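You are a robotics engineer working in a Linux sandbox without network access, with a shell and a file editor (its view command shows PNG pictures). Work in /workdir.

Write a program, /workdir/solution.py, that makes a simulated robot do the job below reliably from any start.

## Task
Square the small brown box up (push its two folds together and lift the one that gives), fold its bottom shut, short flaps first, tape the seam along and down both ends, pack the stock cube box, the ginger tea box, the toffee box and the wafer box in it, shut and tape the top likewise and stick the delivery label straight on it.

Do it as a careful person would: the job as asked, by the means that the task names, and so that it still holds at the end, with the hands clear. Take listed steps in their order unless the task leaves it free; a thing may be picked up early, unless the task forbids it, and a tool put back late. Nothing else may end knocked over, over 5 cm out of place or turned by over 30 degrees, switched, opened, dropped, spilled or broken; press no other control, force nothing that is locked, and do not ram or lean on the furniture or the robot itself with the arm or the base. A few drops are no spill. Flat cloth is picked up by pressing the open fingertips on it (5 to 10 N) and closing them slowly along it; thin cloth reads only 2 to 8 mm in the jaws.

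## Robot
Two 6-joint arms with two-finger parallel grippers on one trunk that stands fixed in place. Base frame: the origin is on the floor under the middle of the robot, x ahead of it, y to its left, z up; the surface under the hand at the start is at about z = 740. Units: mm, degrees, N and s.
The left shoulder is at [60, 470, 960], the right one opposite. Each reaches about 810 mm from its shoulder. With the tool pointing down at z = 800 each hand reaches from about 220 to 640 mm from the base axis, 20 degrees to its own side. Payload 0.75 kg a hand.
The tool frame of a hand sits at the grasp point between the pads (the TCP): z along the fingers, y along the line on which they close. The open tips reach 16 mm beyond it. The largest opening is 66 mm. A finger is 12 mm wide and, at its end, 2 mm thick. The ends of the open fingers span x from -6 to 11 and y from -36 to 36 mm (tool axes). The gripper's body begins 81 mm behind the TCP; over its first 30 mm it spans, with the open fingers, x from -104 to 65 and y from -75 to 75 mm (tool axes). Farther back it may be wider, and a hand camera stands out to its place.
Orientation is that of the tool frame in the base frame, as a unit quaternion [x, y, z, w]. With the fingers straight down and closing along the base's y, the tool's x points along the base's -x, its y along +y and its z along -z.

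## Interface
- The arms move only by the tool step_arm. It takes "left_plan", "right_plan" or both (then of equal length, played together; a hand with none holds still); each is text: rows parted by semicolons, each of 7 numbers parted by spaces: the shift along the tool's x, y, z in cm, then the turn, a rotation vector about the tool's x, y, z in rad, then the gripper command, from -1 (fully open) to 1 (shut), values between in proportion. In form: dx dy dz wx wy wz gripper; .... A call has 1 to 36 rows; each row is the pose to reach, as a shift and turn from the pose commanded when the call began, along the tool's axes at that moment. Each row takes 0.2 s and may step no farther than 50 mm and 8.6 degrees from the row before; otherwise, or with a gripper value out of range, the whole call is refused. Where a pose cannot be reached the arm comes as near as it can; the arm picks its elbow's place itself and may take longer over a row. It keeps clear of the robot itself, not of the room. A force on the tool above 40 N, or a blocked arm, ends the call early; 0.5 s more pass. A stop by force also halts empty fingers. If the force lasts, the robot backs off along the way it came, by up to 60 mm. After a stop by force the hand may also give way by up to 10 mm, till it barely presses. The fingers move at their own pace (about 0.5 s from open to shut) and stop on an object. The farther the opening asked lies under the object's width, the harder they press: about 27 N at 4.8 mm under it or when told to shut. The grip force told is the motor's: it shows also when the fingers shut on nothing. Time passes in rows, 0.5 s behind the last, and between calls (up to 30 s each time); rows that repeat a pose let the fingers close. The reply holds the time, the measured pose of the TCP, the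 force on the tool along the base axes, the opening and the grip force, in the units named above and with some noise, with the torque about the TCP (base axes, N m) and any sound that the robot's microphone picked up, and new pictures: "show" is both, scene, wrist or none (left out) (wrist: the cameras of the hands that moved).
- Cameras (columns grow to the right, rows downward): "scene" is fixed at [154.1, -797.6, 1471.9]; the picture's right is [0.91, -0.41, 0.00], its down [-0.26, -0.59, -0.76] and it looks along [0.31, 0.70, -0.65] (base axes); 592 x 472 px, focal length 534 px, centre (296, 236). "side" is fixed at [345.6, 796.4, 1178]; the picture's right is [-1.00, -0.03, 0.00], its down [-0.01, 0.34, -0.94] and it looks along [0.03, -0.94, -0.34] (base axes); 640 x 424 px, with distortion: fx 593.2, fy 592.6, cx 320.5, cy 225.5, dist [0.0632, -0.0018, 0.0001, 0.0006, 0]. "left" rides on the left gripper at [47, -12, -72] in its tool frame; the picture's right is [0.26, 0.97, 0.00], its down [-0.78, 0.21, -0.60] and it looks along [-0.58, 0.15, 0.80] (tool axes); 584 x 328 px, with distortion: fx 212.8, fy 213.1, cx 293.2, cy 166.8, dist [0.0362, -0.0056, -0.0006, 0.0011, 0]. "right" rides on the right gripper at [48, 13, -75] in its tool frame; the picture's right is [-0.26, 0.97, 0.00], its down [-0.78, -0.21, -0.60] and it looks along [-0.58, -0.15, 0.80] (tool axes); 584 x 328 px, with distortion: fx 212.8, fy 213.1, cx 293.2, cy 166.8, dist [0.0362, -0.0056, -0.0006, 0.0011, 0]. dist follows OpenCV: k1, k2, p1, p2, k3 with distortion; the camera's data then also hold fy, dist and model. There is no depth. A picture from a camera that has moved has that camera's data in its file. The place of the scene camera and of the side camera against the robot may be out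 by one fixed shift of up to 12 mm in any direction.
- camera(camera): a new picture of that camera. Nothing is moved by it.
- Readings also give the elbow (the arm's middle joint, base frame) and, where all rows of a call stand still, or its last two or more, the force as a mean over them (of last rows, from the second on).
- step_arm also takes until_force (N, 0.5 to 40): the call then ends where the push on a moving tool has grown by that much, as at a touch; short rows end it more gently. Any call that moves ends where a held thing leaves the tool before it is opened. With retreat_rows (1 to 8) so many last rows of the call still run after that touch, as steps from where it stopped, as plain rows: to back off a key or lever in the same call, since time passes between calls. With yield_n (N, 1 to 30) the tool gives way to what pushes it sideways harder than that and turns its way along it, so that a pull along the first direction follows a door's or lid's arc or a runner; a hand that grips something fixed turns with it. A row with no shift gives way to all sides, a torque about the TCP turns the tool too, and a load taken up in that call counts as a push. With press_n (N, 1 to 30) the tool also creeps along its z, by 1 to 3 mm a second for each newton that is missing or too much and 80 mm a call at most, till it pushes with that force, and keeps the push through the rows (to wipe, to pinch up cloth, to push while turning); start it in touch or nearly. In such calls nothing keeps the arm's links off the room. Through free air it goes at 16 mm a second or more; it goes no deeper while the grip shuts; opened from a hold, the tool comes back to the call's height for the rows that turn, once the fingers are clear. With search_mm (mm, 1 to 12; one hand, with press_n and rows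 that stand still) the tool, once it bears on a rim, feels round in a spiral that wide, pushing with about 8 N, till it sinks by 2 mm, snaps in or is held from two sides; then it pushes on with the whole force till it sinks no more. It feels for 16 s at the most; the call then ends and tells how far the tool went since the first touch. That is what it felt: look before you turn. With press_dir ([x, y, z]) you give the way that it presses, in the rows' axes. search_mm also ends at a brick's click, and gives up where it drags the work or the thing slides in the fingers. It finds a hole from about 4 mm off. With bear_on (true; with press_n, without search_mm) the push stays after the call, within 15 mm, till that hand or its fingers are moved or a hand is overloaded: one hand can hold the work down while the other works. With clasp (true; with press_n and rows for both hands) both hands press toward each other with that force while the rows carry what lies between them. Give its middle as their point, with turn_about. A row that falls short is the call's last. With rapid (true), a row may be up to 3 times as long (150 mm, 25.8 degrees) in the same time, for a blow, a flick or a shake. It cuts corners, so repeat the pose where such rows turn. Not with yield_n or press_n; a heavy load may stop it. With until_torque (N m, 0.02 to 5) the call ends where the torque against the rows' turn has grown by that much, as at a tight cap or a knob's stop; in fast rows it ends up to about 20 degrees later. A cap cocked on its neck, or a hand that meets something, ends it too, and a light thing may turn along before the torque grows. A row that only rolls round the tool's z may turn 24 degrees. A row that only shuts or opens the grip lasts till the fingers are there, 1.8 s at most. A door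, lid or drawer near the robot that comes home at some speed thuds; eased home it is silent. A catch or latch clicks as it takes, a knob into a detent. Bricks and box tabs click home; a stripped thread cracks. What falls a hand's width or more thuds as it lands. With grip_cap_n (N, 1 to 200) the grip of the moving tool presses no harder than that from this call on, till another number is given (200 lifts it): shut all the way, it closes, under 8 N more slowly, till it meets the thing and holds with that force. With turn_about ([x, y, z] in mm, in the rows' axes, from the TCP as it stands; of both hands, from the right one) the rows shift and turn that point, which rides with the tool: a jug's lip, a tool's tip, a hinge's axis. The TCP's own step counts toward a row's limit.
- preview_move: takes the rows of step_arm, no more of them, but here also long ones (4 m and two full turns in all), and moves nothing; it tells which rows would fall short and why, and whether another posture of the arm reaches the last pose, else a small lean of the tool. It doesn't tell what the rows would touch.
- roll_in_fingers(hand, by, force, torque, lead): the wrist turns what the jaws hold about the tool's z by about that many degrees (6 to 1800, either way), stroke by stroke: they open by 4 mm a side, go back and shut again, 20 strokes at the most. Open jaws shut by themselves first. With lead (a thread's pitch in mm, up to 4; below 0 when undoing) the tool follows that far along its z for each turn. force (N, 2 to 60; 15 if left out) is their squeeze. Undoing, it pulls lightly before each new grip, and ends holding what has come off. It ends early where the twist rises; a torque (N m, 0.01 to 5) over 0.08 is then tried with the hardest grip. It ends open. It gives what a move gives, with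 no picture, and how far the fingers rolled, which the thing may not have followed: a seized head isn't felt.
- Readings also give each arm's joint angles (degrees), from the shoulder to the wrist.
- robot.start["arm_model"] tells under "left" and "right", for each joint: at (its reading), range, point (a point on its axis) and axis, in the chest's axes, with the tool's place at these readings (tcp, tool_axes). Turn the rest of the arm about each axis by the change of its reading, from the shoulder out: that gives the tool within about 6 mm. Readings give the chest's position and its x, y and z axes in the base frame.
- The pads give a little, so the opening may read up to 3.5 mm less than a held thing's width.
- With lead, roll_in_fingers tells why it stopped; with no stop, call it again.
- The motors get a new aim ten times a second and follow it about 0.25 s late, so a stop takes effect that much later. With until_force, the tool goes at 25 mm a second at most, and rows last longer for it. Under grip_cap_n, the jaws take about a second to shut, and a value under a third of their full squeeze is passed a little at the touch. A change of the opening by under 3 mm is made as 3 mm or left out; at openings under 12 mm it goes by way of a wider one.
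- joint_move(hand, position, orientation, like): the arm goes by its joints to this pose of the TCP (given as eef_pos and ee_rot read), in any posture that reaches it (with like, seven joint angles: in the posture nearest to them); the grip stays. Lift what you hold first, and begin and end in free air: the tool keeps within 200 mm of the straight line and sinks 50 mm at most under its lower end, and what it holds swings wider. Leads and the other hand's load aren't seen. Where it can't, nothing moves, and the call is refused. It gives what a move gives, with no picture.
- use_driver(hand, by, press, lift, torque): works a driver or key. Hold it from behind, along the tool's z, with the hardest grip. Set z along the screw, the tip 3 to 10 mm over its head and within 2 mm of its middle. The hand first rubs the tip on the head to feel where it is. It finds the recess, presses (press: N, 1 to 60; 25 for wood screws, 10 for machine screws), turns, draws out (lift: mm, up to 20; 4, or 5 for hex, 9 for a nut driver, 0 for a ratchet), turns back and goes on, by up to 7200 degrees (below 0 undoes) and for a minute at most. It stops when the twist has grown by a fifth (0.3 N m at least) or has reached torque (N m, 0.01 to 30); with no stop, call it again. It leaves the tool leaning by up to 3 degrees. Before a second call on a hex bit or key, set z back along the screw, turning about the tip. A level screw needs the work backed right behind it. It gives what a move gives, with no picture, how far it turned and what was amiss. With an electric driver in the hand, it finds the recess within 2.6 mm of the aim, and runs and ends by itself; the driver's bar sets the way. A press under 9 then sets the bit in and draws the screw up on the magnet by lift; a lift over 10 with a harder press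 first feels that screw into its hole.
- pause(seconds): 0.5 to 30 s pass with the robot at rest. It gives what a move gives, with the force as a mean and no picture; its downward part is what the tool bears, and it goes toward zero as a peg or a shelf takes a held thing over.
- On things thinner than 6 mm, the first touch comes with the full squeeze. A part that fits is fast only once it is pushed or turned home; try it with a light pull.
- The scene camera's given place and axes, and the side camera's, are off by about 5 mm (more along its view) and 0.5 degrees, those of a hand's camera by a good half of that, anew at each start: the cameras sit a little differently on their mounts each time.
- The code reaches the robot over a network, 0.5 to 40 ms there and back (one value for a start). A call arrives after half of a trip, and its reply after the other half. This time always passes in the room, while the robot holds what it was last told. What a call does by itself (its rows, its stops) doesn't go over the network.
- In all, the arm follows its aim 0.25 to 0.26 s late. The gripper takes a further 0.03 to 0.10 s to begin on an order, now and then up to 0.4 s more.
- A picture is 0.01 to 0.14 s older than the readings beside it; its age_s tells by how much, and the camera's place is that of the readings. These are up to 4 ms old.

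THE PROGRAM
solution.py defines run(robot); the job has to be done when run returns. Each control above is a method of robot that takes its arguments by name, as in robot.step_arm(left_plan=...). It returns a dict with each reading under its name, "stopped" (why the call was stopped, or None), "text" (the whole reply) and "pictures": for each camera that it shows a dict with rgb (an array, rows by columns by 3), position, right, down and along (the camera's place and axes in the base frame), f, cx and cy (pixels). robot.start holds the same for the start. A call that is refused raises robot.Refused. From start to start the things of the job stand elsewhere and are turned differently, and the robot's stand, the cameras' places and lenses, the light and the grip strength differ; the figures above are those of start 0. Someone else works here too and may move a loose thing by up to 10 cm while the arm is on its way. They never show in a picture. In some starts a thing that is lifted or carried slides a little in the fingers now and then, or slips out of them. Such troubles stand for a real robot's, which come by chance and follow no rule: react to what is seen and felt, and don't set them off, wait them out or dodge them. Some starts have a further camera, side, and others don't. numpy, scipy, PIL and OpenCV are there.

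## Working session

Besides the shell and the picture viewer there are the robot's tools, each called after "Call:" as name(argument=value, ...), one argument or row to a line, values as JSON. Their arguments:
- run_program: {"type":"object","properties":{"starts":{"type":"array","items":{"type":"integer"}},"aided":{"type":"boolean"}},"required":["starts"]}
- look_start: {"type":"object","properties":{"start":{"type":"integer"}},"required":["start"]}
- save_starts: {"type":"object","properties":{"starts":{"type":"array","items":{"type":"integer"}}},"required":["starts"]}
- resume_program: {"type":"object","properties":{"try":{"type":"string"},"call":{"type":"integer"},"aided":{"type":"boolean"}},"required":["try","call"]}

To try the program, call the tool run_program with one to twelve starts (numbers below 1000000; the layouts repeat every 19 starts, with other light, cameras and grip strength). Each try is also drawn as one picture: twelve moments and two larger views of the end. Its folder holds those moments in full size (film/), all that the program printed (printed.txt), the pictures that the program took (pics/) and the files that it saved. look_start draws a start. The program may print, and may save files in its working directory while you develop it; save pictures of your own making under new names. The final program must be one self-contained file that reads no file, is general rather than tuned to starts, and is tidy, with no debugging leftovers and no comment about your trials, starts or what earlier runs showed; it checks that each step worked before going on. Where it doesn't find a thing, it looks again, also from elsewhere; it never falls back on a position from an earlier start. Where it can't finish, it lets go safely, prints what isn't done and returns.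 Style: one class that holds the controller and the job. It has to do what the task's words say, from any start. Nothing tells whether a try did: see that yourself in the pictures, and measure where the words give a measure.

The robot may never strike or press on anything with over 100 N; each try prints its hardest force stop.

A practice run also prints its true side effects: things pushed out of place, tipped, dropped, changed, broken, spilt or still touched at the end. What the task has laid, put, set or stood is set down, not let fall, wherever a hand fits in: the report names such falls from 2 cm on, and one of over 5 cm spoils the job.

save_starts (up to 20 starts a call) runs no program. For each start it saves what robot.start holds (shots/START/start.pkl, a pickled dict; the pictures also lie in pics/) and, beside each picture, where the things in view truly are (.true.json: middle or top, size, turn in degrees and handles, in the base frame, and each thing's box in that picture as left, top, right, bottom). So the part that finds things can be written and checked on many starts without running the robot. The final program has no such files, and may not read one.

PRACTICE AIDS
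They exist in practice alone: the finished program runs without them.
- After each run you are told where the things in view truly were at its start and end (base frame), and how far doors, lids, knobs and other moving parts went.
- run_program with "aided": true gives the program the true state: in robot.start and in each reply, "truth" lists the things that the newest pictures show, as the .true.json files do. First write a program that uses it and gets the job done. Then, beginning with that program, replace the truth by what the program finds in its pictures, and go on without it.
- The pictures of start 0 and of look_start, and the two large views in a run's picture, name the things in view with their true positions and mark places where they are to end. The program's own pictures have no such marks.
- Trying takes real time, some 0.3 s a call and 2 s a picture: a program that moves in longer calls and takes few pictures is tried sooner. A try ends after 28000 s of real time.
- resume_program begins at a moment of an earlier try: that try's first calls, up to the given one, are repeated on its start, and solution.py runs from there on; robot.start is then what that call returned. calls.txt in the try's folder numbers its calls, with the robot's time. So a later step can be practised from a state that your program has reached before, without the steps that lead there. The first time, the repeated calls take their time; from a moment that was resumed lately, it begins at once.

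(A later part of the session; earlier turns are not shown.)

```bash
cd /workdir && cat src/f_carry.py src/e_find.py
```

```text
    # -------------------------------------------------------------- carrying things

    def take(self, hand, name, script, options, width, opening, force):
        """Closes a hand on a thing, the best way that a script gives, and gives the option for that way.

        A way goes down to the grip in three poses; the fourth is where the thing would be put back.
        """
        def plan():
            option, _ = self.best(options, lambda *o: self.rate(hand, script(*o), (name, 'table'), opening)[0])
            self.reach(hand, script(*option), (name, 'table'))
            return option, script(*option)
        for _ in range(5):
            self.opening[hand], before = opening, self.known[name]
            plan()
            change = self.see(hand, name, here=True) - before
            if abs(change[3]) > .5:
                raise RuntimeError('the %s has tipped over' % name)
            if np.linalg.norm(change[:2]) > 15:
                continue
            self.opening[hand] = opening
            option, way = plan()
            self.move({hand: way[1]}, mm=16)
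            self.settle(hand)
            if self.unmoved(hand, name):
                self.move({hand: way[2]}, mm=8)
                if -5 < self.jaws(hand, 0, rows=6, grip_cap_n=force) - width < 9:
                    self.holding[hand] = (name, way, opening, width)
                    del self.solids[name]
                    return option
                self.jaws(hand, opening, grip_cap_n=200)
            self.move({hand: way[1::-1]}, mm=16)
        raise RuntimeError('the fingers missed the %s' % name)

    def put(self, hand, way, opening, into=None, worst=WORST):
        """Sets what a hand holds down at the end of a way, and goes back along it."""
        self.reach(hand, way, ('table',), worst)
        if into and not self.unmoved(hand, into):
            raise RuntimeError('the box has been moved')
        self.move({hand: way[1:-1]}, mm=14)
        self.settle(hand)
        self.move({hand: way[-1]}, mm=6)
        self.unload(hand)
        self.jaws(hand, opening, rows=3)
        self.move({hand: way[1::-1] if into else descent(way[-1])[0]}, mm=14, grip_cap_n=200)

    def lost(self, hand):
        return hand in self.holding and self.reading[hand + '_width'] < self.holding[hand][3] - 7

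    def unload(self, hand):
        self.load[hand], self.held[hand] = np.zeros(4), np.zeros((0, 4))
        return self.holding.pop(hand)[0]

    def put_back(self, hand):
        """Sets what a hand holds down by the way that it came, however tight that was."""
        name, way, opening, _ = self.holding[hand]
        self.put(hand, way[:2:-1], opening, worst=20 * WORST)
        self.note(name, self.known[name])

    def draw(self, hand, name, script, options, *grasp):
        """Draws a thing over the table, to a place that comes first in each of a script's options."""
        place, *_ = self.take(hand, name, script, options, *grasp)
        _, way, *grasp = self.holding[hand]
        self.known[name], self.holding[hand] = place, (name, way[:3] + way[-1:], *grasp)
        self.move({hand: way[3:]}, mm=7, deg=3)
        self.put_back(hand)
        self.see(hand, name, here=True)

    def drag(self, name, point, pull, turns, force, slants=(6,)):
        """Draws a thing over the table by bearing on it with the shut right hand."""
        options = [(abs(slant) / 4, turn, slant) for turn in turns for slant in slants]
        way, _ = self.choose('right', partial(dragging, point, pull), options, (name, 'table'), 0)
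        self.opening['right'] = 0
        self.reach('right', way, (name, 'table'))
        self.move({'right': way[1]}, mm=12)
        self.move({'right': [shifted(way[2], -(force and self.bear('right', force)) * UP), way[3]]}, mm=6)

    def grip_for(self, hand, name, solid, grips):
        """The best of some grips on one of the goods, and its merit."""
        return self.best(grips, lambda *grip: self.rate(hand, goods_picking(solid, *grip), (name, 'table'), OPEN)[0])

    def lift_goods(self, hand, name, grips):
        """Picks up one of the goods, and gives the tool's pose in its frame."""
        def script(*grip):
            return goods_picking(self.solids[name][0], *grip)
        half = self.solids[name][0][1]
        pitch, _, side = self.take(hand, name, script, grips, 2 * half[1] - 1, OPEN, 6)
        grip = shifted(goods_grip(half, pitch, 0, side), (self.at(hand) - self.aim(hand))[2, 3] * UP)
        self.load[hand] = GOODS_LOAD
        self.held[hand] = np.array([[*apply(inv(grip), [x, 0, 0]), half[2]] for x in (-24, 0, 24)])
        self.move({hand: self.holding[hand][1][4:]}, mm=14)
        return grip

    def handy(self, name, x):
        """The merit of the right hand's grip for packing one of the goods that lies at x."""
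        return self.grip_for('right', name, goods_solids(name, x)[0], PACKING_GRIPS)[1]

    def free_spots(self, name):
        """The spots on the left of the table where one of the goods would lie clear of everything."""
        spots = [np.r_[x, y, turn, self.known[name][3]] for y in np.arange(-40, self.table[1] - 50, 40)
                 for x in np.arange(max(self.table[0] + 38, 265), 510, 45) for turn in range(-165, 180, 45)]
        return [x for x in spots if gap(goods_solids(name, x)[0], self.obstacles((name,))) > 25]

    def draw_goods(self, name, free=lambda x: True):
        """Draws one of the goods nearer, best to a free spot, if it can only be gripped askew, or else not at all."""
        def script(x, *grip):
            return goods_picking(self.solids[name][0], *grip)[:3] + goods_picking(goods_solids(name, x)[0], *grip)[2:3]

        def liftable(x):
            return max(self.grip_for(hand, name, goods_solids(name, x)[0], LEVEL_GRIPS)[1] for hand in SIDE)

        def merits(x):
            for share in (1, .5):
                yield 3 * gap(goods_solids(name, start + share * (x - start))[0], self.obstacles((name,))) - 45 * share
            if gripped:
                yield self.rate(hand, script(x, *grips[hand][0]), (name, 'table'), OPEN)[0] + 15
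            yield liftable(x) - 12 * (not free(x))
        start, (solid,) = self.known[name], self.solids[name]
        if liftable(start) >= 0:
            return
        grips = {hand: self.grip_for(hand, name, solid, SHIFTING_GRIPS) for hand in SIDE}
        hand = max(SIDE, key=lambda h: grips[h][1])
        gripped = grips[hand][1] > -12
        across, turns = (range(-40, 81, 40), range(-75, 76, 25)) if gripped else (range(-40, 161, 40), [0])
        places = [start + [*shift, 0] for shift in itertools.product(range(-120, 41, 40), across, turns)]
        (place,), _ = self.best([(math.dist(x[:2], (430, 60)) / 20 + abs(x[2] - start[2]) / 15, x) for x in places],
                                lambda x: least(merits(x)))
        if gripped:
            options = [(cost, place, *grip) for cost, *grip in SHIFTING_GRIPS]
            self.draw(hand, name, script, options, 2 * solid[1][1], OPEN, 6)
        else:
            top = np.r_[self.see('right', name)[:2], TABLE + 2 * solid[1][2] + 4]
            self.drag(name, top, np.r_[place[:2] - top[:2], 0], range(-180, 180, 30), 6, (20, 32, 44, -20, -32, -44))
            self.note(name, place)
            self.see('right', name)

    def shift_goods(self, name, spots):
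        """Sets one of the goods on one of some spots, best where the right hand can take it; tells whether it could."""
        def spot_for(hand, grip):
            def merit(x):
                way = descent(goods_solids(name, x)[0][0] @ grip)
                found = self.rate(hand, way, (name, 'table'), OPEN, load=GOODS_LOAD)[0]
                return found if found < WORST else found + np.clip(self.handy(name, x) - 20, -12, 0)
            return self.best([(abs(x[1]) / 100 + max(self.table[0] + 75 - x[0], 0) / 8, x) for x in spots], merit)
        self.draw_goods(name)
        solid, = self.solids[name]
        grips = {hand: self.grip_for(hand, name, solid, SHIFTING_GRIPS) for hand in SIDE}
        merits = {hand: merit - abs(roll) / 1.5 + 4 * SIDE[hand] for hand, ((pitch, roll, side), merit) in grips.items()
                  if merit > WORST and spot_for(hand, goods_grip(solid[1], pitch, 0, side))[1] > -12}
        if not merits:
            return False
        hand = max(merits, key=merits.get)
        grip = self.lift_goods(hand, name, SHIFTING_GRIPS)
        (spot,), _ = spot_for(hand, grip)
        self.put(hand, descent(goods_solids(name, spot)[0][0] @ grip), OPEN)
        self.note(name, spot)
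        return True

    def choose_both(self, script, options, openings, ignore=()):
        """The ways that a script gives the two hands for the best of its options, and their merit."""
        def merits(*option):
            for hand, opening in zip(SIDE, openings):
                yield self.rate(hand, script(hand, *option), ('box', *ignore), opening)[0]
        option, merit = self.best(options, lambda *o: least(merits(*o)))
        return {hand: script(hand, *option) for hand in SIDE}, merit

    def together(self, ways, openings, ignore=('box',)):
        """Takes both hands to the beginnings of their ways."""
        for hand, opening in zip(SIDE, openings):
            self.opening[hand] = opening
            self.reach(hand, ways[hand], ignore)
            self.busy.add(hand)
        self.busy.clear()

    def both(self, ways, first, last, mm):
        """Moves both hands through a stretch of their ways."""
        self.move({hand: ways[hand][first:last + 1] for hand in SIDE}, mm=mm, deg=6)

    # -------------------------------------------------------------- finding things

    def note(self, name, x):
        """Keeps what is known of a thing; the box is one thing in whichever stance."""
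        self.known[name] = np.array(x, float)
        if name in STANCES:
            self.stance = name
        self.solids['box' if name in STANCES else name] = THINGS[name]['solids'](self.known[name])

    def fit(self, views, name, guesses, loosely=False):
        """A thing's numbers as some views show them, and whether its outline matches them well.

        Fitted loosely, the box's flaps may be far from where they were.
        """
        model, spread = THINGS[name]['model'], np.array(THINGS[name]['spread'])
        steps = np.r_[20, 20, 10, np.where(spread[3:] > (2 if loosely else 10), 24, 0)]
        rests = {round(x[3]) for x in guesses if THINGS[name]['rests']}
        if len(rests) > 1:
            guesses = [self.search(views, model, [x for x in guesses if round(x[3]) == rest], steps) for rest in rests]
        x, hits, sought, doubt = self.refine(views, model, self.search(views, model, guesses, steps), spread)
        return x, hits.sum() > max(.5 * sought.sum(), 12) and doubt[:3].max() < 2

    def discount_tape(self, views):
        """Takes the tape on the box for card in some views, lest it pass for the gun's roll."""
        pixels, groups = self.drawn(views, THINGS[self.stance]['model'](self.known[self.stance]))
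        for view, seen in zip(views, pixels):
            on_box = grown(outline(view, seen, groups[CARD])[0], 4) & (view['colours'] == COLOURS.index('tape'))
            view['colours'][on_box] = COLOURS.index('card')

    def spot(self, views, name, low, high, headings, extras=()):
        """Guesses at a thing's numbers, from the patches of its colour between two corners of the table."""
        if 'tape gun' in self.dropped:
            self.discount_tape(views)
        patches = self.blobs(views, THINGS[name]['look'], THINGS[name]['height'], low, high)
        guesses = [np.r_[p, a, extras] for p in patches for a in headings]
        if name == 'tape gun':
            return [np.r_[apply(gun_pose(x), -ROLL - 34 * EY * (round(x[3]) == 1))[:2], x[2:]] for x in guesses]
        return guesses

    def see(self, hand, name, here=False, otherwise=None):
        """Finds a thing anew with a hand's camera: from where that is, if here, and else or then from elsewhere.

        For the box, otherwise gives the angles that some flaps have if they are not as they should be.
        """
        kind, before, views, fallen = THINGS[name], self.known[name], [], name in self.dropped and not here
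        x = before
        for attempt in range(4):
            wider = 60 * attempt + 140 * fallen
            if attempt or not here:
                if attempt > 1 and OTHER[hand] not in self.busy:
                    self.park(OTHER[hand])
                fan = 22 + 15 * attempt if name in BOX_HEIGHT else 180
                places = self.viewpoints(hand, np.r_[x[:2], kind['height']],
                                         np.add(kind['distance'], [140 * (fallen and not attempt), wider]),
                                         np.add(kind['slant'], [0, 5 * attempt]),
                                         ('box' if name in (*STANCES, 'label') else name,),
                                         heading(x[:2] - SHOULDER[hand][:2]) + np.array([-fan, fan]))
                places = [q for q in places if all(apart(self.tool(hand, q), self.tool(hand, view['joints']))[1] > 35
                                                   for view in views)]
                if not places:
                    continue
                self.opening[hand] = OPEN
                self.go_to_any(hand, places, 4 * (name in STANCES))
            views = views[-1:] + [self.picture(hand)]
            turns = (0, 45, 90, 135) if name in GOODS else before[2] + np.arange(-20, 340 if fallen else 21, 20)
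            area = before[:2] + np.array([[-1], [1]]) * (130 + wider + 100 * fallen)
            rests = range(kind['rests'] if attempt or fallen else 0) or [before[3:]]
            guesses = [before] + [guess for rest in rests for guess in self.spot(views, name, *area, turns, rest)]
            guesses += [with_flaps(guess, otherwise) for guess in guesses if otherwise]
            x, sure = self.fit(views, name, guesses, attempt > 1)
            if sure:
                self.note(name, x)
                return x
            x = x if self.cover(views, kind['model'](x)) > 50 else before
        if fallen:
            self.seek(name)
        raise RuntimeError('the %s is not to be seen' % ('box' if name in STANCES else name))

    def seek(self, name):
        """Looks over the whole table for a thing that has fallen, and notes its likeliest place."""
        views = self.overview(self.random.uniform(-60, 60))
        guesses = [guess for rest in range(THINGS[name]['rests'])
                   for guess in self.spot(views, name, (100, -900), (950, 600), range(0, 360, 30), rest)]
        if guesses:
            self.note(name, self.fit(views, name, guesses)[0])

    def unmoved(self, hand, name):
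        """Whether, seen from where a hand is, a thing still stands where it was found."""
        kind, before = THINGS[name], self.known[name]
        x, hits, sought, _ = self.refine([self.picture(hand)], kind['model'], before, np.minimum(kind['spread'], 4),
                                         widths=(16, 8, 4, 3))
        return hits[0] >= .3 * sought[0] - 3 and np.linalg.norm(x[:2] - before[:2]) < (16 if name in STANCES else 8)

    def adjust(self, views, x, widths):
        """Fits the flat carton's place and the errors of both arms and their cameras to views of the carton."""
        def model(x):
            for hand, errors in zip(SIDE, x[3:].reshape(2, 15)):
                self.offset[hand], self.base[hand] = np.radians(errors[:6]), errors[6:9]
                turn = cv2.Rodrigues(np.radians(errors[12:]))[0]
                self.mount[hand] = shifted(MOUNT[hand], errors[9:12]) @ pose(R=turn)
            return flat_model(x)
        spread = [1e4] * 3 + [.8, .8, .8, 3, 3, 3, 12, 5, 5, 5, 4, 4, .3, .3, .3] * 2
        x, hits, sought, _ = self.refine(views, model, x, spread, np.r_[x[:3], np.zeros(30)], widths)
        model(x)
        return x, hits / np.maximum(sought, 1)

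    def overview(self, shift):
        """Pictures of the whole table from both hands, high above it."""
        def above(hand, pitch):
            R = rot(EY, -pitch) @ rot(UP, -15 * SIDE[hand]) @ DOWN
            return pose([310 + 2 * pitch, 230 * SIDE[hand] - 100 + shift, 1110], R)
        views = []
        for hand in sorted(SIDE, key=lambda h: -self.arm_gap(h, self.postures(h, above(h, -5))[0])[0]):
            self.reach(hand, [above(hand, -5), above(hand, 15)])
        for pitch in (-5, 15):
            self.move({hand: [above(hand, pitch)] * 2 for hand in SIDE})
            views += [self.picture(hand) for hand in SIDE]
        return views

    def tour(self, hand, target, count=7):
        """Pictures of a point from postures that differ as much as they can."""
        places = self.viewpoints(hand, target, (200, 430), (0, 55), ('unseen',), count=1200)
        chosen, views = [self.wanted[hand]], []
        for _ in range(min(count, len(places))):
            novelty = np.linalg.norm((places[:, None] - chosen) * [2, 2, 2, 1, 1.5, .7], axis=2).min(1)
            chosen.append(places[novelty.argmax()])
        chosen = chosen[1:]
        while chosen:
            self.travel(hand, chosen.pop(np.argmin([np.abs(q - self.wanted[hand]).sum() for q in chosen])))
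            views.append(self.picture(hand))
        return views

    def table_edges(self, views):
        """How near to the robot and how far to the left the table top reaches."""
        grid = np.mgrid[150:700:5, -600:560:5, TABLE:TABLE + 1].reshape(3, -1).T
        top = grid[sum(self.shows(view, grid, 'table') - .6 * ~self.shows(view, grid, 'hidden') for view in views) > 0]
        return np.percentile(top[:, 0], 1), np.percentile(top[:, 1], 99)

    def survey(self):
        """Calibrates both arms on the flat carton's outline, and finds everything on the table."""
        self.solids['unseen'] = [block(pose(), [STAND, -800, 700], [900, 600, 830]),
                                 block(pose(), [640, -800, 700], [900, 600, 1050])]
        views = self.overview(self.random.uniform(-60, 60) if self.cast else 0)
        guesses = self.spot(views, 'flat', (120, -600), (680, 100), range(-135, -40, 30))
        if not guesses:
            raise RuntimeError('the flat box is not to be seen')
        x = np.r_[self.search(views, flat_model, guesses, [24, 24, 12]), np.zeros(30)]
        x, _ = self.adjust(views, x, (40, 30, 20, 10, 5, 3))
        for hand in SIDE:
            self.park(OTHER[hand])
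            views += self.tour(hand, apply(lying(x), [-60 * SIDE[hand], 0, 0]))
        x, shares = self.adjust(views, x, (30, 20, 10, 5, 3, 2, 2))
        if np.sort(shares)[2] < .35 - .04 * self.setbacks:
            raise RuntimeError('the pictures of the flat box do not agree')
        self.note('flat', x[:3])
        if self.dazzled == {'left'}:
            views[:4] = views[1:4:2] + self.overview(250)[1::2]
        self.table = self.table_edges(views[:4])
        self.find_things(views)
        del self.solids['unseen']

    def find_things(self, views):
        """Finds the things round the carton: of the patches with a thing's colour, one that also has its outline."""
        areas = {'tape gun': ((200, -850), (780, -200), (-30, 0, 30, 60), 0),
                 'feeder': ((380, -150), (780, self.table[1]), (-30, 0, 30)),
                 'leaflet': ((550, -750), (1100, 250), (-30, 0, 30)),
                 **{name: ((170, -220), (740, 480), (0, 45, 90, 135), 0) for name in GOODS}}
        for name, area in areas.items():
            model = feeder_model if name == 'feeder' else THINGS[name]['model']
            guesses, fits = self.spot(views[:4], name, *area), []
            while guesses and len(fits) < 4 and not any(sure for _, sure in fits):
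                rough = self.search(views[:4], model, guesses, np.r_[24, 24, 12, np.zeros(len(guesses[0]) - 3)])
                fits.append(self.fit(views, name, [rough]))
                guesses = [guess for guess in guesses if math.dist(guess[:2], rough[:2]) > 120 and name != 'leaflet']
            if fits:
                self.note(name, max(fits, key=lambda fit: fit[1])[0])
            elif name != 'leaflet':
                raise RuntimeError('the %s is not to be seen' % name)
```

```bash
cd /workdir && ls; cat lg; cat exp/j2.py | head -120; cat exp/k1.py; ./lg 111_start273 232 250 | cut -c1-260
```

```text
bak
dev
exp
lg
lt
mk.sh
mk2.sh
pics
runs
shots
solution.py
sq
src
src_old
start0
tools
trs
view
#!/bin/bash
# lg run from to [regex to drop]
awk -v a=$2 -v b=$3 '{n=($1=="fit"||$1==">"||$1=="TROUBLE")?$2:($1!~/^[0-9]+$/)?m:$1; m=n; if(n+0>=a&&n+0<=b)print}' /workdir/runs/$1/log.txt | grep -Ev "${4:-travel.*\| *$}" | sed -E 's/ t=[0-9]+//; s/\/move//; s/^([0-9]+ |fit [0-9]+ )([a-z_]+\/)*([a-z_]+\/[a-z_]+:)/\1\3/; s/ w66.0| w65.9| w66.1| w0.0| w0.1//g; s/ \| *$//; s/ \|//g; s/-0([] ])/0\1/g; s/; the commanded.*//; s/a move ended early: //'
def run(robot):
    Dev(robot).work()
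def run(robot):
    b = Dev(robot, resume=('102_start249', 'T500'))
    b.work()
233 roll_on/roll:2146 R [89 31 964] e[-11 3 1] F[-8 6 -6] w21.8 small [383 -73 866] y149 t90 phi 8 t92 roller [-120 -11 37] fk [-120 3 49] box [7 -9 0]
> 233 heard: rip
234 roll_on/roll:2146 R [92 31 940] e[-9 2 3] F[-5 2 -1] w21.8 phi 10 t92 roller [-121 -10 5] fk [-119 2 18] box [7 -9 0]
> 234 heard: rip
235 seal/tape/cut/<genexpr>/roll:2146 R [171 -37 1040] e[-3 1 0] F[-2 6 -4] w22.2 phi 60 t94 roller [-129 -10 -5] fk [-118 0 4] box [7 -9 0]
236 seal/tape/cut/<genexpr>/roll:2146 R [172 -36 1043] e[-5 4 3] F[-5 7 -2] w22.2 phi 60 t95 roller [-128 -9 -1] fk [-115 4 8] box [7 -9 0]
> 236 heard: snap
237 tape/roll:2146 R [143 -18 1082] e[1 0 -3] F[0 0 -7] w22.2 phi 59 t94 roller [-162 -11 38] fk [-151 1 47] box [7 -9 0]
238 seal/tape:2206 L [439 -8 1014] e[0 0 1] F[8 -6 1] red t [167 -48 1050] y-24 t94
239 reach/travel:1110 R [499 -388 1179] e[0 1 -1] F[5 2 -3] w21.8 red t [493 -386 1129] y73 t94
240 reach/travel:1110 R [555 -378 1142] e[-1 1 -1] F[-4 1 -5] w21.8 red t [525 -356 1167] y108 t68
241 reach/travel:1110 R [405 -563 905] e[0 -1 4] F[1 -2 -1] w34.3 red t [490 -538 866] y7 t86
242 reach/travel:1110 R [387 -560 889] e[-1 0 1] F[-1 2 -2] w23.4 red t [477 -517 856] y16 t81
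243 put_back/put:1474 R [380 -488 781] e[12 -2 15] F[-9 -2 32] w21.8 red t [482 -475 773] y0 t6
244 put/settle:1475 R [380 -488 779] e[12 -2 14] F[-1 0 4] w21.8
> 244 stopped in row 1 (right hand): the force on the tool passed its limit at 40 N (the readings are from after the stop)
245 settle/anchor:1117 L [438 -8 1014] e[0 0 0] F[6 -6 0]
246 settle/anchor:1117 R [380 -488 779] e[-1 0 0] F[-1 0 -2] w21.8
247 put/settle:1475 R [381 -488 779] e[12 -2 14] F[3 2 17] w21.8
248 put_back/put:1476 R [484 -501 778] e[7 -2 12] F[-9 0 16] w21.8 red t [574 -454 773] y20 t6
249 put/jaws:1478 R [479 -500 768] e[1 -1 2] F[-3 0 1] w43.7 g0 red t [563 -451 769] y19 t0
250 put_back/put:1479 R [477 -500 875] e[-1 0 -1] F[-1 0 -2] w43.7
```

```bash
cd /workdir && cat src/c_ctrl.py
```

```text
# ------------------------------------------------------------------ the controller and the job
# A way is a list of tool poses, and a script gives one for each option (cost, ...). A way's merit grows with what the
# joints have to spare and with the room round the arm.

BEST, GOOD, WORST = 27, 8, -25
PACKING_GRIPS = [(pitch / 4 - 2, pitch, 0, side) for pitch in (8, 15) for side in (1, -1)]
SHIFTING_GRIPS = [(abs(pitch) / 8 + abs(roll) / 1.5, pitch, roll, side) for pitch in (0, 12, -12, 24, -24, 36)
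                  for roll in (0, 9, -9, 17, -17, 23, -23, 28, -28) for side in (1, -1)]
LEVEL_GRIPS = [grip for grip in SHIFTING_GRIPS if abs(grip[2]) < 12]
GUN_LIFTS = [(abs(aside - 76) / 10 - turn / 8 + nearer / 15, aside, turn, nearer)
             for aside in (76, 60) for turn in (0, -20, -40, -50, -60) for nearer in (0, 50, 100)]


def least(merits):
    """The least of some merits; once one is hopeless, the rest are not worked out."""
    found = BEST
    for merit in merits:
        found = min(found, merit)
        if found < WORST:
            break
    return found


def crossing(a, b):
    """The corners of a joint path from a to b. Where the wrist comes straight, no other joint moves."""
    if a[4] * b[4] >= 0:
        return [a, b]
    straight = a + (b - a) * a[4] / (a[4] - b[4])
    return [a, *[straight + np.sign(a[4]) * bend * np.eye(6)[4] for bend in (.16, .035, -.095, -.16)], b]


class Packer:
    """The two arms, what is known of the table, and the job."""

    def __init__(self, robot):
        self.robot = robot
        self.reading = robot.start
        self.random = np.random.default_rng(0)
        # Calibration: joint offsets, shift of the arm's base, pose of the camera on the hand.
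        self.offset = {h: np.zeros(6) for h in SIDE}
        self.base = {h: np.zeros(3) for h in SIDE}
        self.mount = dict(MOUNT)
        self.cast = {}
        self.dazzled = {h for h in SIDE if np.percentile(robot.start['pictures'][h]['rgb'], 65) > 230}
        # Control: wanted joint readings, their last direction, a correction, and the pose last commanded.
        self.wanted = {h: self.joints(h) for h in SIDE}
        self.way = {h: np.zeros(6) for h in SIDE}
        self.trim = {h: np.zeros(6) for h in SIDE}
        self.load = {h: np.zeros(4) for h in SIDE}
        self.command = {h: forward(h, q - lag(h, q, 0, self.load[h])) for h, q in self.wanted.items()}
        self.opening = {h: OPEN for h in SIDE}
        self.adrift = set()
        # The room: each thing's numbers and blocks, balls round what each hand holds, and the hands that are at work.
        self.known = {}
        self.stance = 'flat'
        self.table = None
        self.solids = {'stand': [block(pose(), [-200, -800, 700], [STAND, 800, 836])],
                       'shoulders': [block(pose(p), [-90, -90, -150], [ahead, 90, top])
                                     for p in SHOULDER.values() for ahead, top in ((80, 50), (108, -70))]}
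        self.held = {h: np.zeros((0, 4)) for h in SIDE}
        self.holding = {}
        self.busy = set()
        self.heard = ''
        # The job: the places of box, gun and label, how gun and label are held, what is packed and what has fallen.
        self.bench = self.filling = self.gun_home = self.laid = self.grip = self.pinch = None
        self.seat = np.zeros(5)
        self.packed, self.dropped = {}, {}
        self.setbacks = 0

    # -------------------------------------------------------------- where the arms are

    def joints(self, hand):
        return np.radians(np.delete(self.reading[hand + '_joint angles'], 2))

    def tool(self, hand, q):
        return shifted(forward(hand, q + self.offset[hand]), self.base[hand])

    def at(self, hand):
        return self.tool(hand, self.joints(hand))

    def aim(self, hand):
        return self.tool(hand, self.wanted[hand])

    def pressing(self, hand, direction):
        """How far a hand is held back from its aim: about 2 mm for each newton."""
        return (self.aim(hand) - self.at(hand))[:3, 3] @ direction

    def postures(self, hand, T):
        found = [q - self.offset[hand] for q in inverse(hand, shifted(T, -self.base[hand]))]
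        return [q for q in found if (q > JOINT_LOW).all() and (q < JOINT_HIGH).all()]

    def balls(self, hand, path, opening=None, held=None):
        """Centres (postures x balls x 3) and radii of the balls round an arm, its hand and its load."""
        if opening is None:
            opening = self.reading[hand + '_width'] if hand in self.holding else self.opening[hand]
        points, _, R = chain(hand, np.atleast_2d(path) + self.offset[hand])
        points = points + self.base[hand]
        local = np.vstack([hand_balls(hand, opening), self.held[hand] if held is None else held])
        share = np.linspace(.15, 1, 6)[:, None]
        fore = points[:, 4:5] + share * (points[:, 2:3] - points[:, 4:5])
        centres = points[:, 5:6] + local[:, :3] @ R.transpose(0, 2, 1)
        return np.concatenate([centres, fore], 1), np.r_[local[:, 3], [36] * 6]

    def obstacles(self, ignore=()):
        return [solid for name in self.solids if name not in ignore for solid in self.solids[name]]

    def arm_gap(self, hand, path):
        """For each posture, the distance to the other arm."""
        (centres, radii), (theirs, sizes) = self.balls(hand, path), self.balls(OTHER[hand], self.wanted[OTHER[hand]])
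        square = (centres ** 2).sum(-1)[..., None] + (theirs[0] ** 2).sum(-1) - 2 * centres @ theirs[0].T
        return ((np.sqrt(np.maximum(square, 0)) - sizes).min(-1) - radii).min(1)

    def clearance(self, hand, path, ignore=(), opening=None, held=None):
        """For each posture, the least distance to the table, the things on it and the other arm."""
        centres, radii = self.balls(hand, path, opening, held)
        room = np.full(centres.shape[:2], 999.0) if 'table' in ignore else centres[..., 2] - TABLE
        for solid in self.obstacles(ignore):
            room = np.minimum(room, block_distance(centres, solid))
        room = (room - radii).min(1)
        return room if 'arm' in ignore else np.minimum(room, self.arm_gap(hand, path) - 15)

    # -------------------------------------------------------------- planning

    def follow(self, hand, q, poses, counts):
        """The joint path from q along straight lines through poses, or None if the arm cannot follow."""
        path, start = [q], self.tool(hand, q)
        for T, count in zip(poses, counts):
            done, step = 0.0, 1 / count
            while done < 1 - 1e-9:
                found = self.postures(hand, between(start, T, min(1, done + step)))
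                found = [f for f in found if np.abs(f - path[-1]).max() < .25]
                if found:
                    path.append(found[0])
                    done, step = done + step, min(2 * step, 1 / count)
                elif step * count > .2:
                    step /= 2
                else:
                    return None
            start = T

    @staticmethod
    def counts(start, poses, mm, deg):
        steps = [apart(A, B) for A, B in zip([start] + poses, poses)]
        return [max(1, math.ceil(max(far / mm, turn / deg))) for far, turn in steps]

    def ways(self, hand, poses):
        """The joint paths, one for each posture of the wrist that can do it, through these poses."""
        counts = self.counts(poses[0], poses[1:], 30, 7)
        paths = [self.follow(hand, q, poses[1:], counts) for q in self.postures(hand, poses[0])]
        return [p for p in paths if p is not None]

    @staticmethod
    def ease(path):
        """Degrees to spare along a path: to the joint ends, a stretched elbow and a straight wrist."""
        return math.degrees(min((path - JOINT_LOW).min(), (JOINT_HIGH - path).min(), path[:, 2].min() - .4,
                                np.abs(path[:, 4]).min() + .05))

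    def rate(self, hand, poses, ignore=(), opening=None, held=None, load=None):
        """The merit (BEST at most) of the best joint path through poses, and that path."""
        best = (-999, None)
        for path in self.ways(hand, poses):
            spare = STRENGTH - burden(hand, path, self.load[hand] if load is None else load)[:, 1].max()
            ease = min(self.ease(path), 10 * spare)
            room = self.clearance(hand, path, (*ignore, 'arm'), opening, held).min()
            merit = min(ease, 15) + min(room, 12) + 4 * min(ease - 4, 0) + 4 * min(room - 1, 0)
            merit -= .3 * np.abs(path[0] - self.wanted[hand]).sum()
            best = max(best, (merit, path), key=lambda r: r[0])
        return best

    @staticmethod
    def best(options, merit):
        """Of options (cost, ...), the one whose merit less its cost is greatest, without its cost; and its merit."""
        score, found = -9999, (None, -999)
        for cost, *option in sorted(options, key=lambda o: o[0]):
            if score >= BEST - 2 - cost:
                break
            value = merit(*option)
            if value - cost > score:
                score, found = value - cost, (option, value)
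        return found

    def choose(self, hand, script, options, ignore=(), opening=None):
        """The poses that a script gives for the best of its options, and their merit."""
        option, merit = self.best(options, lambda *o: self.rate(hand, script(*o), ignore, opening)[0])
        return script(*option), merit

    def route(self, hand, start, goal):
        """Corners of a joint path between two postures that keeps clear of everything and spares load and shoulder.

        What the hand holds stays over the table.
        """
        ends, scale = np.array([start, goal]), np.array([500, 500, 400, 200, 250, 120])
        at_ends, margin = self.clearance(hand, ends), 22

        def length(a, b):
            return np.linalg.norm((a - b) * scale, axis=-1)

        def lever(path):
            return np.abs(np.cross(self.load[hand][:3], chain(hand, path)[2][:, 2])[:, 1]).max()

        def strain(path):
            return burden(hand, path, self.load[hand])[:, 1].max()

        def overhang(path):
            x, y, _ = chain(hand, path)[0][:, 5].T
            return max(self.table[0] + 45 - x.min(), y.max() + 45 - self.table[1], 0) if hand in self.holding else 0

        def free(a, b):
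            path = np.vstack([np.linspace(c, d, int(length(c, d) / 12) + 2)
                              for c, d in itertools.pairwise(crossing(a, b))])
            if lever(path) > max(lever(ends) + 1, 16) or strain(path) > max(strain(ends) + .05, STRENGTH - 1) \
                    or overhang(path) > overhang(ends) + 3 + 30 * (22 - margin):
                return False
            needed = np.minimum((at_ends - 2 + margin / 150 * length(path[:, None], ends)).min(1), margin)
            return (self.clearance(hand, path) >= needed).all()

        if free(start, goal):
            return [start, goal]
        trees = [[[start]], [[goal]]]
        for attempt in range(1600):
            mine, theirs, margin = trees[attempt % 2], trees[1 - attempt % 2], min(22, 28 - attempt / 70)
            branch = mine[self.random.integers(len(mine))]
            new = branch[-1] + self.random.uniform(0, .4) * (theirs[0][0] - branch[-1])
            new = new + (self.random.normal(size=6) - [0, 1, .5, 0, 0, 0]) * self.random.uniform(20, 110) / scale
            new = np.clip(new, np.maximum(JOINT_LOW, [-1, -.9, .5, -9, -9, -9]),
                          np.minimum(JOINT_HIGH, [1.8, 9, 2.7, 9, 9, 9]))
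            if abs(new[4]) < .2 or not free(branch[-1], new):
                continue
            mine.append(branch + [new])
            nearest = min(theirs, key=lambda b: length(b[-1], new) * self.random.uniform(.6, 1))
            if free(new, nearest[-1]):
                corners = (mine[-1] + nearest[::-1])[::1 - 2 * (attempt % 2)]
                short = [0]
                while short[-1] < len(corners) - 1:
                    short.append(next(k for k in range(len(corners) - 1, short[-1], -1)
                                      if k == short[-1] + 1 or free(corners[short[-1]], corners[k])))
                return [corners[k] for k in short]
        raise RuntimeError('the %s arm has no free way' % hand)

    # -------------------------------------------------------------- moving

    def call(self, control, **arguments):
        """Calls one of the robot's controls, and keeps its readings and what was heard."""
        reply = getattr(self.robot, control)(**arguments)
        if 'clock' in reply:
            self.reading = reply
        self.heard += ''.join(line for line in reply['text'].split('\n') if line.startswith('heard'))
        return reply

    def play(self, paths, **options):
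        """Plays joint paths of equal length, aiming past sag and friction, and tells whether the arms kept to them.

        After a mere jolt it goes on.
        """
        first = stops = 0
        while first < len(next(iter(paths.values()))):
            plans = {hand + '_plan': self.rows(hand, path[first:first + 36]) for hand, path in paths.items()}
            reply = self.call('step_arm', **plans, **options)
            if not reply['stopped'] and 'out of reach' not in reply['text']:
                first, paths = first + 36, {hand: self.as_gone(hand, path) for hand, path in paths.items()}
                continue
            jolt = re.search(r'row (\d+).*(held thing left|passed its limit)', reply['text'])
            first, stops = first + (int(jolt[1]) - 1 if jolt else 0), stops + 1
            harmless = jolt and stops < 3 and all(
                not self.lost(hand) and apart(self.at(hand), self.tool(hand, path[first]))[0] < 30
                for hand, path in paths.items())
            for hand in paths:
                q = self.wanted[hand] = self.joints(hand)
                self.command[hand] = forward(hand, q - .5 * lag(hand, q, 0, self.load[hand]))
                self.way[hand], self.trim[hand] = np.zeros(6), np.zeros(6)
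            for hand in SIDE:
                self.anchor(hand)
            if not reply['stopped']:
                return False
            if not harmless:
                raise RuntimeError('a move was %s' % reply['stopped'])
        return True

    def as_gone(self, hand, path):
        """A nearly straight wrist may bend the other way instead of rolling round. Then the path goes on that way."""
        rolled = (self.joints(hand) - self.wanted[hand]) * [0, 0, 0, 1, 0, 1]
        if abs(rolled[3]) > np.pi / 2:
            bent = np.array([*path, self.wanted[hand]]) * [1, 1, 1, 1, -1, 1]
            *path, self.wanted[hand] = bent + np.pi * np.sign(rolled)
        return path

    def anchor(self, hand):
        """Rows build on the last command, which a stop leaves in doubt: this sets it anew, if the robot allows it."""
        aim = self.wanted[hand] + self.trim[hand] - lag(hand, self.wanted[hand], self.way[hand], self.load[hand])
        T = forward(hand, aim)
        try:
            self.call('joint_move', hand=hand, like=np.insert(np.degrees(aim), 2, 0).tolist(),
                      position=T[:3, 3].tolist(), orientation=Rotation.from_matrix(T[:3, :3]).as_quat().tolist())
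            self.command[hand] = T
            self.adrift.discard(hand)
        except self.robot.Refused:
            self.adrift.add(hand)

    def rows(self, hand, path):
        """The plan for step_arm that takes an arm along a joint path."""
        origin, rows = inv(self.command[hand]), []
        for q in path:
            self.way[hand] = np.clip(self.way[hand] + np.degrees(q - self.wanted[hand]) / .1, -1, 1)
            self.wanted[hand] = q
            self.trim[hand] = self.trim[hand] * (self.trim[hand] * self.way[hand] > 0)
            aim = forward(hand, q + self.trim[hand] - lag(hand, q, self.way[hand], self.load[hand]))
            far, turn = apart(self.command[hand], aim)
            self.command[hand] = between(self.command[hand], aim, 1 / max(far / 49, turn / 8.4, 1))
            step = origin @ self.command[hand]
            gripper = 1 if hand in self.holding else 1 - 2 * self.opening[hand] / OPEN
            rows.append(' '.join('%.6f' % v for v in (*step[:3, 3] / 10, *rotvec(step[:3, :3]), gripper)))
        return ';'.join(rows)

    def move(self, targets, mm=24, deg=5, **options):
        """Moves hands along straight lines, each to a pose or through a list of poses, mm and deg a row."""
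        targets = {h: [T] if isinstance(T, np.ndarray) else list(T) for h, T in targets.items()}
        counts = np.max([self.counts(self.aim(h), T, mm, deg) for h, T in targets.items()], 0)
        paths = {h: [self.wanted[h]] for h in targets}
        for leg, count in enumerate(counts):
            for count in (count, 2 * count, 4 * count):
                legs = {h: self.follow(h, paths[h][-1], [T[leg]], [count]) for h, T in targets.items()}
                if any(p is None for p in legs.values()):
                    raise RuntimeError('a move is out of reach')
                if len({len(p) for p in legs.values()}) == 1:
                    break
            for hand, path in legs.items():
                paths[hand] += list(path[1:]) + [path[-1]] * (max(map(len, legs.values())) - len(path))
        if not self.play({h: p[1:] for h, p in paths.items()}, **options):
            raise RuntimeError('an arm could not follow')

    def travel(self, hand, goal, tries=3):
        """Takes an arm round whatever is in its way to a posture, more slowly if it carries something.

        With a load that would tip, the wrist changes sides where the forearm is level.
        """
        self.trim[hand], ends, path = np.zeros(6), [self.wanted[hand], goal], []
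        pace = .65 if hand in self.holding else 1
        if self.load[hand][:3].any() and ends[0][4] * goal[4] < 0:
            ends[1:1] = [np.r_[.3, -.35, 2.15, np.sign(q[3:5]) * [1.57, .2], .5 - 1.57 * np.sign(q[3])] for q in ends]
        stops = [q for a, b in zip(ends[::2], ends[1::2]) for q in self.route(hand, a, b)]
        for a, b in [leg for pair in itertools.pairwise(stops) for leg in itertools.pairwise(crossing(*pair))]:
            poses = [forward(hand, q) for q in np.linspace(a, b, 13)]
            far, turn = 12 * np.max([apart(*pair) for pair in itertools.pairwise(poses)], 0)
            count = math.ceil(max(far / 36, turn / 6.8, np.abs(a - b).max() / .2, .5) / pace)
            shares = (.3, *range(1, count), count - .3) if np.delete(a - b, 4).any() else ()
            path += [a + (b - a) * k / count for k in (*shares, count)]
        if not self.play({hand: path + [goal]}) or not np.allclose(self.wanted[hand], goal):
            if tries == 1:
                raise RuntimeError('the %s arm could not follow' % hand)
            self.travel(hand, goal, tries - 1)
        elif hand in self.adrift:
            self.anchor(hand)

    def go_to_any(self, hand, postures, plain=0):
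        """Travels to the nearest of some postures; plain is how much it counts that the forearm is not rolled."""
        self.travel(hand, min(postures, key=lambda q: np.abs(q - self.wanted[hand]).sum() + plain * abs(q[3])))

    def park(self, hand):
        rest = pose([300, 450 * SIDE[hand], 1090], rot(EY, -25) @ DOWN)
        rests = [rest @ pose(R=rot(UP, roll)) for roll in range(0, 360, 45)]
        self.go_to_any(hand, [q for T in rests for q in self.postures(hand, T)])

    def reach(self, hand, poses, ignore=(), worst=WORST):
        """Travels to the first of some poses, in the posture from which the rest are best followed."""
        merit, path = self.rate(hand, poses, ignore)
        if merit < worst:
            raise RuntimeError('the %s hand cannot get at its work' % hand)
        if OTHER[hand] not in self.busy and self.arm_gap(hand, path).min() < 50:
            self.park(OTHER[hand])
        self.travel(hand, path[0])

    def settle(self, *hands):
        """Makes up for what friction still holds the joints back."""
        for hand in hands:
            error = self.wanted[hand] - self.joints(hand)
            self.trim[hand] = self.trim[hand] + np.where(error * self.way[hand] > 0, error, 0)
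        self.play({h: [self.wanted[h]] for h in hands})

    def bear(self, hand, force):
        """Lowers a hand till it bears down with this force, and gives how far. The arm is stiffer close in."""
        step = max(1.2, (np.linalg.norm((self.aim(hand)[:3, 3] - SHOULDER[hand])[:2]) / 300) ** 2)
        for count in range(1, 16):
            self.move({hand: shifted(self.aim(hand), -step * UP)})
            if self.reading[hand + '_contact_force'][2] > force:
                return count * step
        raise RuntimeError('the %s hand finds nothing to bear on' % hand)

    def jaws(self, hand, opening, rows=2, **options):
        """Opens or shuts a hand where it is, and gives the opening that it comes to."""
        self.opening[hand] = opening
        self.play({hand: [self.wanted[hand]] * rows}, **options)
        return self.reading[hand + '_width']
```

```bash
cd /workdir && grep -n "TROUBLE" runs/111_start268/log.txt | cut -c1-200; ./lg 111_start268 225 262 | cut -c1-220
```

```text
83:TROUBLE 85 square the box RuntimeError('the wafer box has tipped over') ['square:1763', 'lay_out:1756', 'make_room:1745', 'draw_goods:1563', 'draw:1495', 'take:1452']
101:TROUBLE 100 square the box RuntimeError('the wafer box has tipped over') ['square:1763', 'lay_out:1756', 'make_room:1745', 'draw_goods:1563', 'draw:1495', 'take:1452']
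289:TROUBLE 273 shut and tape its bottom RuntimeError('the tape has gaps') ['seal:2250']
378:TROUBLE 361 shut and tape its bottom RuntimeError('the tape has gaps') ['seal:2250']
633:TROUBLE 592 pack 4 of the goods RuntimeError('the left hand cannot get at its work') ['pack:1924', 'next_goods:1907', 'shift_goods:1586', 'lift_goods:1520', 'take:1456', 'plan:1445', 'reach:1107']
225 reach/travel:1110 R [490 -302 1158] e[3 1 -6] F[5 0 -3] w21.8 red t [469 -290 1112] y110 t89
226 reach/travel:1110 R [478 -301 1147] e[0 1 -6] F[3 2 -3] w21.8 red t [461 -298 1099] y108 t91
227 reach/travel:1110 R [607 -288 1010] e[-2 0 -5] F[-6 -1 -4] w21.8 red t [575 -279 972] y143 t91
229 tape/roll:2146 R [609 -291 947] e[-2 -1 -4] F[-3 0 -2] w21.8 phi 150 t90 roller [129 -10 18] fk [134 -3 14] box [-2 -2 -1]
230 roll_on/roll:2146 R [600 -292 947] e[7 -15 -5] F[13 -4 -7] w22.1 phi 148 t91 roller [124 -11 12] fk [128 -1 10] box [-2 -2 -1]
> 230 heard: rip
231 roll_on/roll:2146 R [608 -295 960] e[4 -9 -8] F[4 -2 -7] w22.1 phi 155 t90 roller [124 -11 47] fk [128 -2 48] box [-2 -2 -1]
> 231 heard: rip
232 tape/roll:2146 R [518 -224 1104] e[1 -1 -9] F[6 1 -5] w21.8 phi 108 t90 roller [99 -7 72] fk [105 -2 72] box [-5 -2 -1]
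234 land/roll:2146 R [444 -170 1111] e[1 -1 11] F[5 1 5] w21.8 btf -7 ftf 15 small [401 -51 864] y143 t89 phi 96 t91 roller [44 -7 64] fk [54 6 63] box [-4 1 -1]
> 234 heard: rip, rip
235 seal/tape:2199 L [420 -77 933] e[3 -8 40] F[2 -1 17] ftf 13 small [399 -53 865] y143 t89 red t [441 -186 1065] y142 t90
236 tape/roll:2146 R [323 -89 1111] e[3 -2 10] F[4 1 4] w22.1 phi 98 t89 roller [-104 -15 65] fk [-93 6 62] box [-5 -1 -1]
> 236 heard: rip, rip, rip
237 tape/roll:2146 R [164 4 1078] e[2 -2 -5] F[2 -5 -4] w22.1 phi 50 t93 roller [-134 -22 48] fk [-124 -2 54] box [-5 -1 -1]
238 tape/roll:2146 R [110 70 972] e[2 -1 -3] F[2 -5 -3] w22.1 phi 9 t91 roller [-134 -18 45] fk [-128 0 53] box [-5 -1 -1]
240 roll_on/roll:2146 R [115 61 963] e[-10 2 -4] F[-7 8 -6] w22.3 ftf 15 small [405 -56 864] y145 t89 phi 8 t91 roller [-123 -19 38] fk [-117 0 48] box [5 -1 -1]
241 roll_on/roll:2146 R [116 59 940] e[-10 1 -1] F[-4 2 -2] w22.3 phi 10 t92 roller [-123 -22 10] fk [-116 0 22] box [5 -1 -1]
242 roll_on/roll:2146 R [104 73 961] e[-1 -1 -6] F[-1 2 -8] w22.3 phi 7 t91 roller [-140 -23 40] fk [-133 -2 51] box [5 -1 -1]
243 roll_on/roll:2146 R [115 59 962] e[-12 2 -5] F[-7 8 -7] w22.3 phi 8 t92 roller [-123 -21 38] fk [-115 0 51] box [5 -1 -1]
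244 roll_on/roll:2146 R [122 56 940] e[-9 1 -1] F[-5 4 -2] w22.3 small [407 -58 864] y147 t89 phi 10 t92 roller [-120 -25 9] fk [-110 0 22] box [9 -1 -1]
245 roll_on/roll:2146 R [105 73 960] e[1 -1 -7] F[1 0 -8] w22.3 phi 7 t92 roller [-139 -23 39] fk [-132 0 51] box [9 -1 -1]
246 roll_on/roll:2146 R [120 56 963] e[-10 1 -4] F[-6 8 -6] w22.5 phi 9 t92 roller [-119 -28 37] fk [-110 -2 50] box [9 -1 -1]
247 roll_on/roll:2146 R [128 52 940] e[-8 1 -1] F[-4 3 -2] w22.7 small [410 -60 864] y148 t89 phi 11 t93 roller [-114 -31 7] fk [-102 1 24] box [14 -1 -1]
248 seal/tape/cut/<genexpr>/roll:2146 R [200 -9 1037] e[0 0 -6] F[-2 4 -7] w22.7 phi 58 t86 roller [-121 -44 -1] fk [-101 -2 4] box [14 -1 -1]
249 seal/tape/cut/<genexpr>/roll:2146 R [204 -10 1037] e[0 1 -6] F[-1 6 -6] w22.7 phi 58 t86 roller [-121 -41 -1] fk [-99 -1 3] box [14 -1 -1]
250 seal/tape/cut/<genexpr>/roll:2146 R [204 -13 1039] e[-3 1 -4] F[-2 6 -6] w22.7 fbf 90 phi 59 t87 roller [-121 -40 0] fk [-98 -3 5] box [14 -1 -1]
> 250 heard: snap
251 tape/roll:2146 R [172 12 1080] e[2 -1 -8] F[0 1 -7] w22.7 phi 63 t86 roller [-172 -38 37] fk [-150 -1 41] box [14 -1 -1]
252 seal/tape:2206 L [446 8 1016] e[2 0 3] F[8 -5 1] ftf 6 small [402 -72 866] y148 t90
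253 reach/travel:1110 R [487 -320 1146] e[3 -4 -5] F[4 2 -3] w21.8 red t [470 -318 1098] y109 t88
254 reach/travel:1110 R [497 -469 1061] e[-2 0 -4] F[-4 2 -4] w21.8 red t [470 -443 1095] y94 t64
255 reach/travel:1110 R [358 -675 888] e[-3 -1 1] F[-2 4 -3] w21.8 red t [400 -682 895] y-6 t77
257 put_back/put:1474 R [362 -599 764] e[-1 -2 -1] F[1 -1 -1] w21.8 red t [404 -597 770] y-16 t1
258 put/settle:1475 R [362 -597 764] e[0 0 -1] F[0 -2 0] w21.8
259 put_back/put:1476 R [365 -615 766] e[-2 -3 0] F[-3 2 0] w21.8 red t [403 -596 770] y4 t1
260 put/jaws:1478 R [366 -614 765] e[-2 -2 0] F[-3 3 2] w43.9 g0
261 put_back/put:1479 R [364 -614 873] e[-4 -2 -2] F[1 0 -3] w43.9
TAPED 1 True
```

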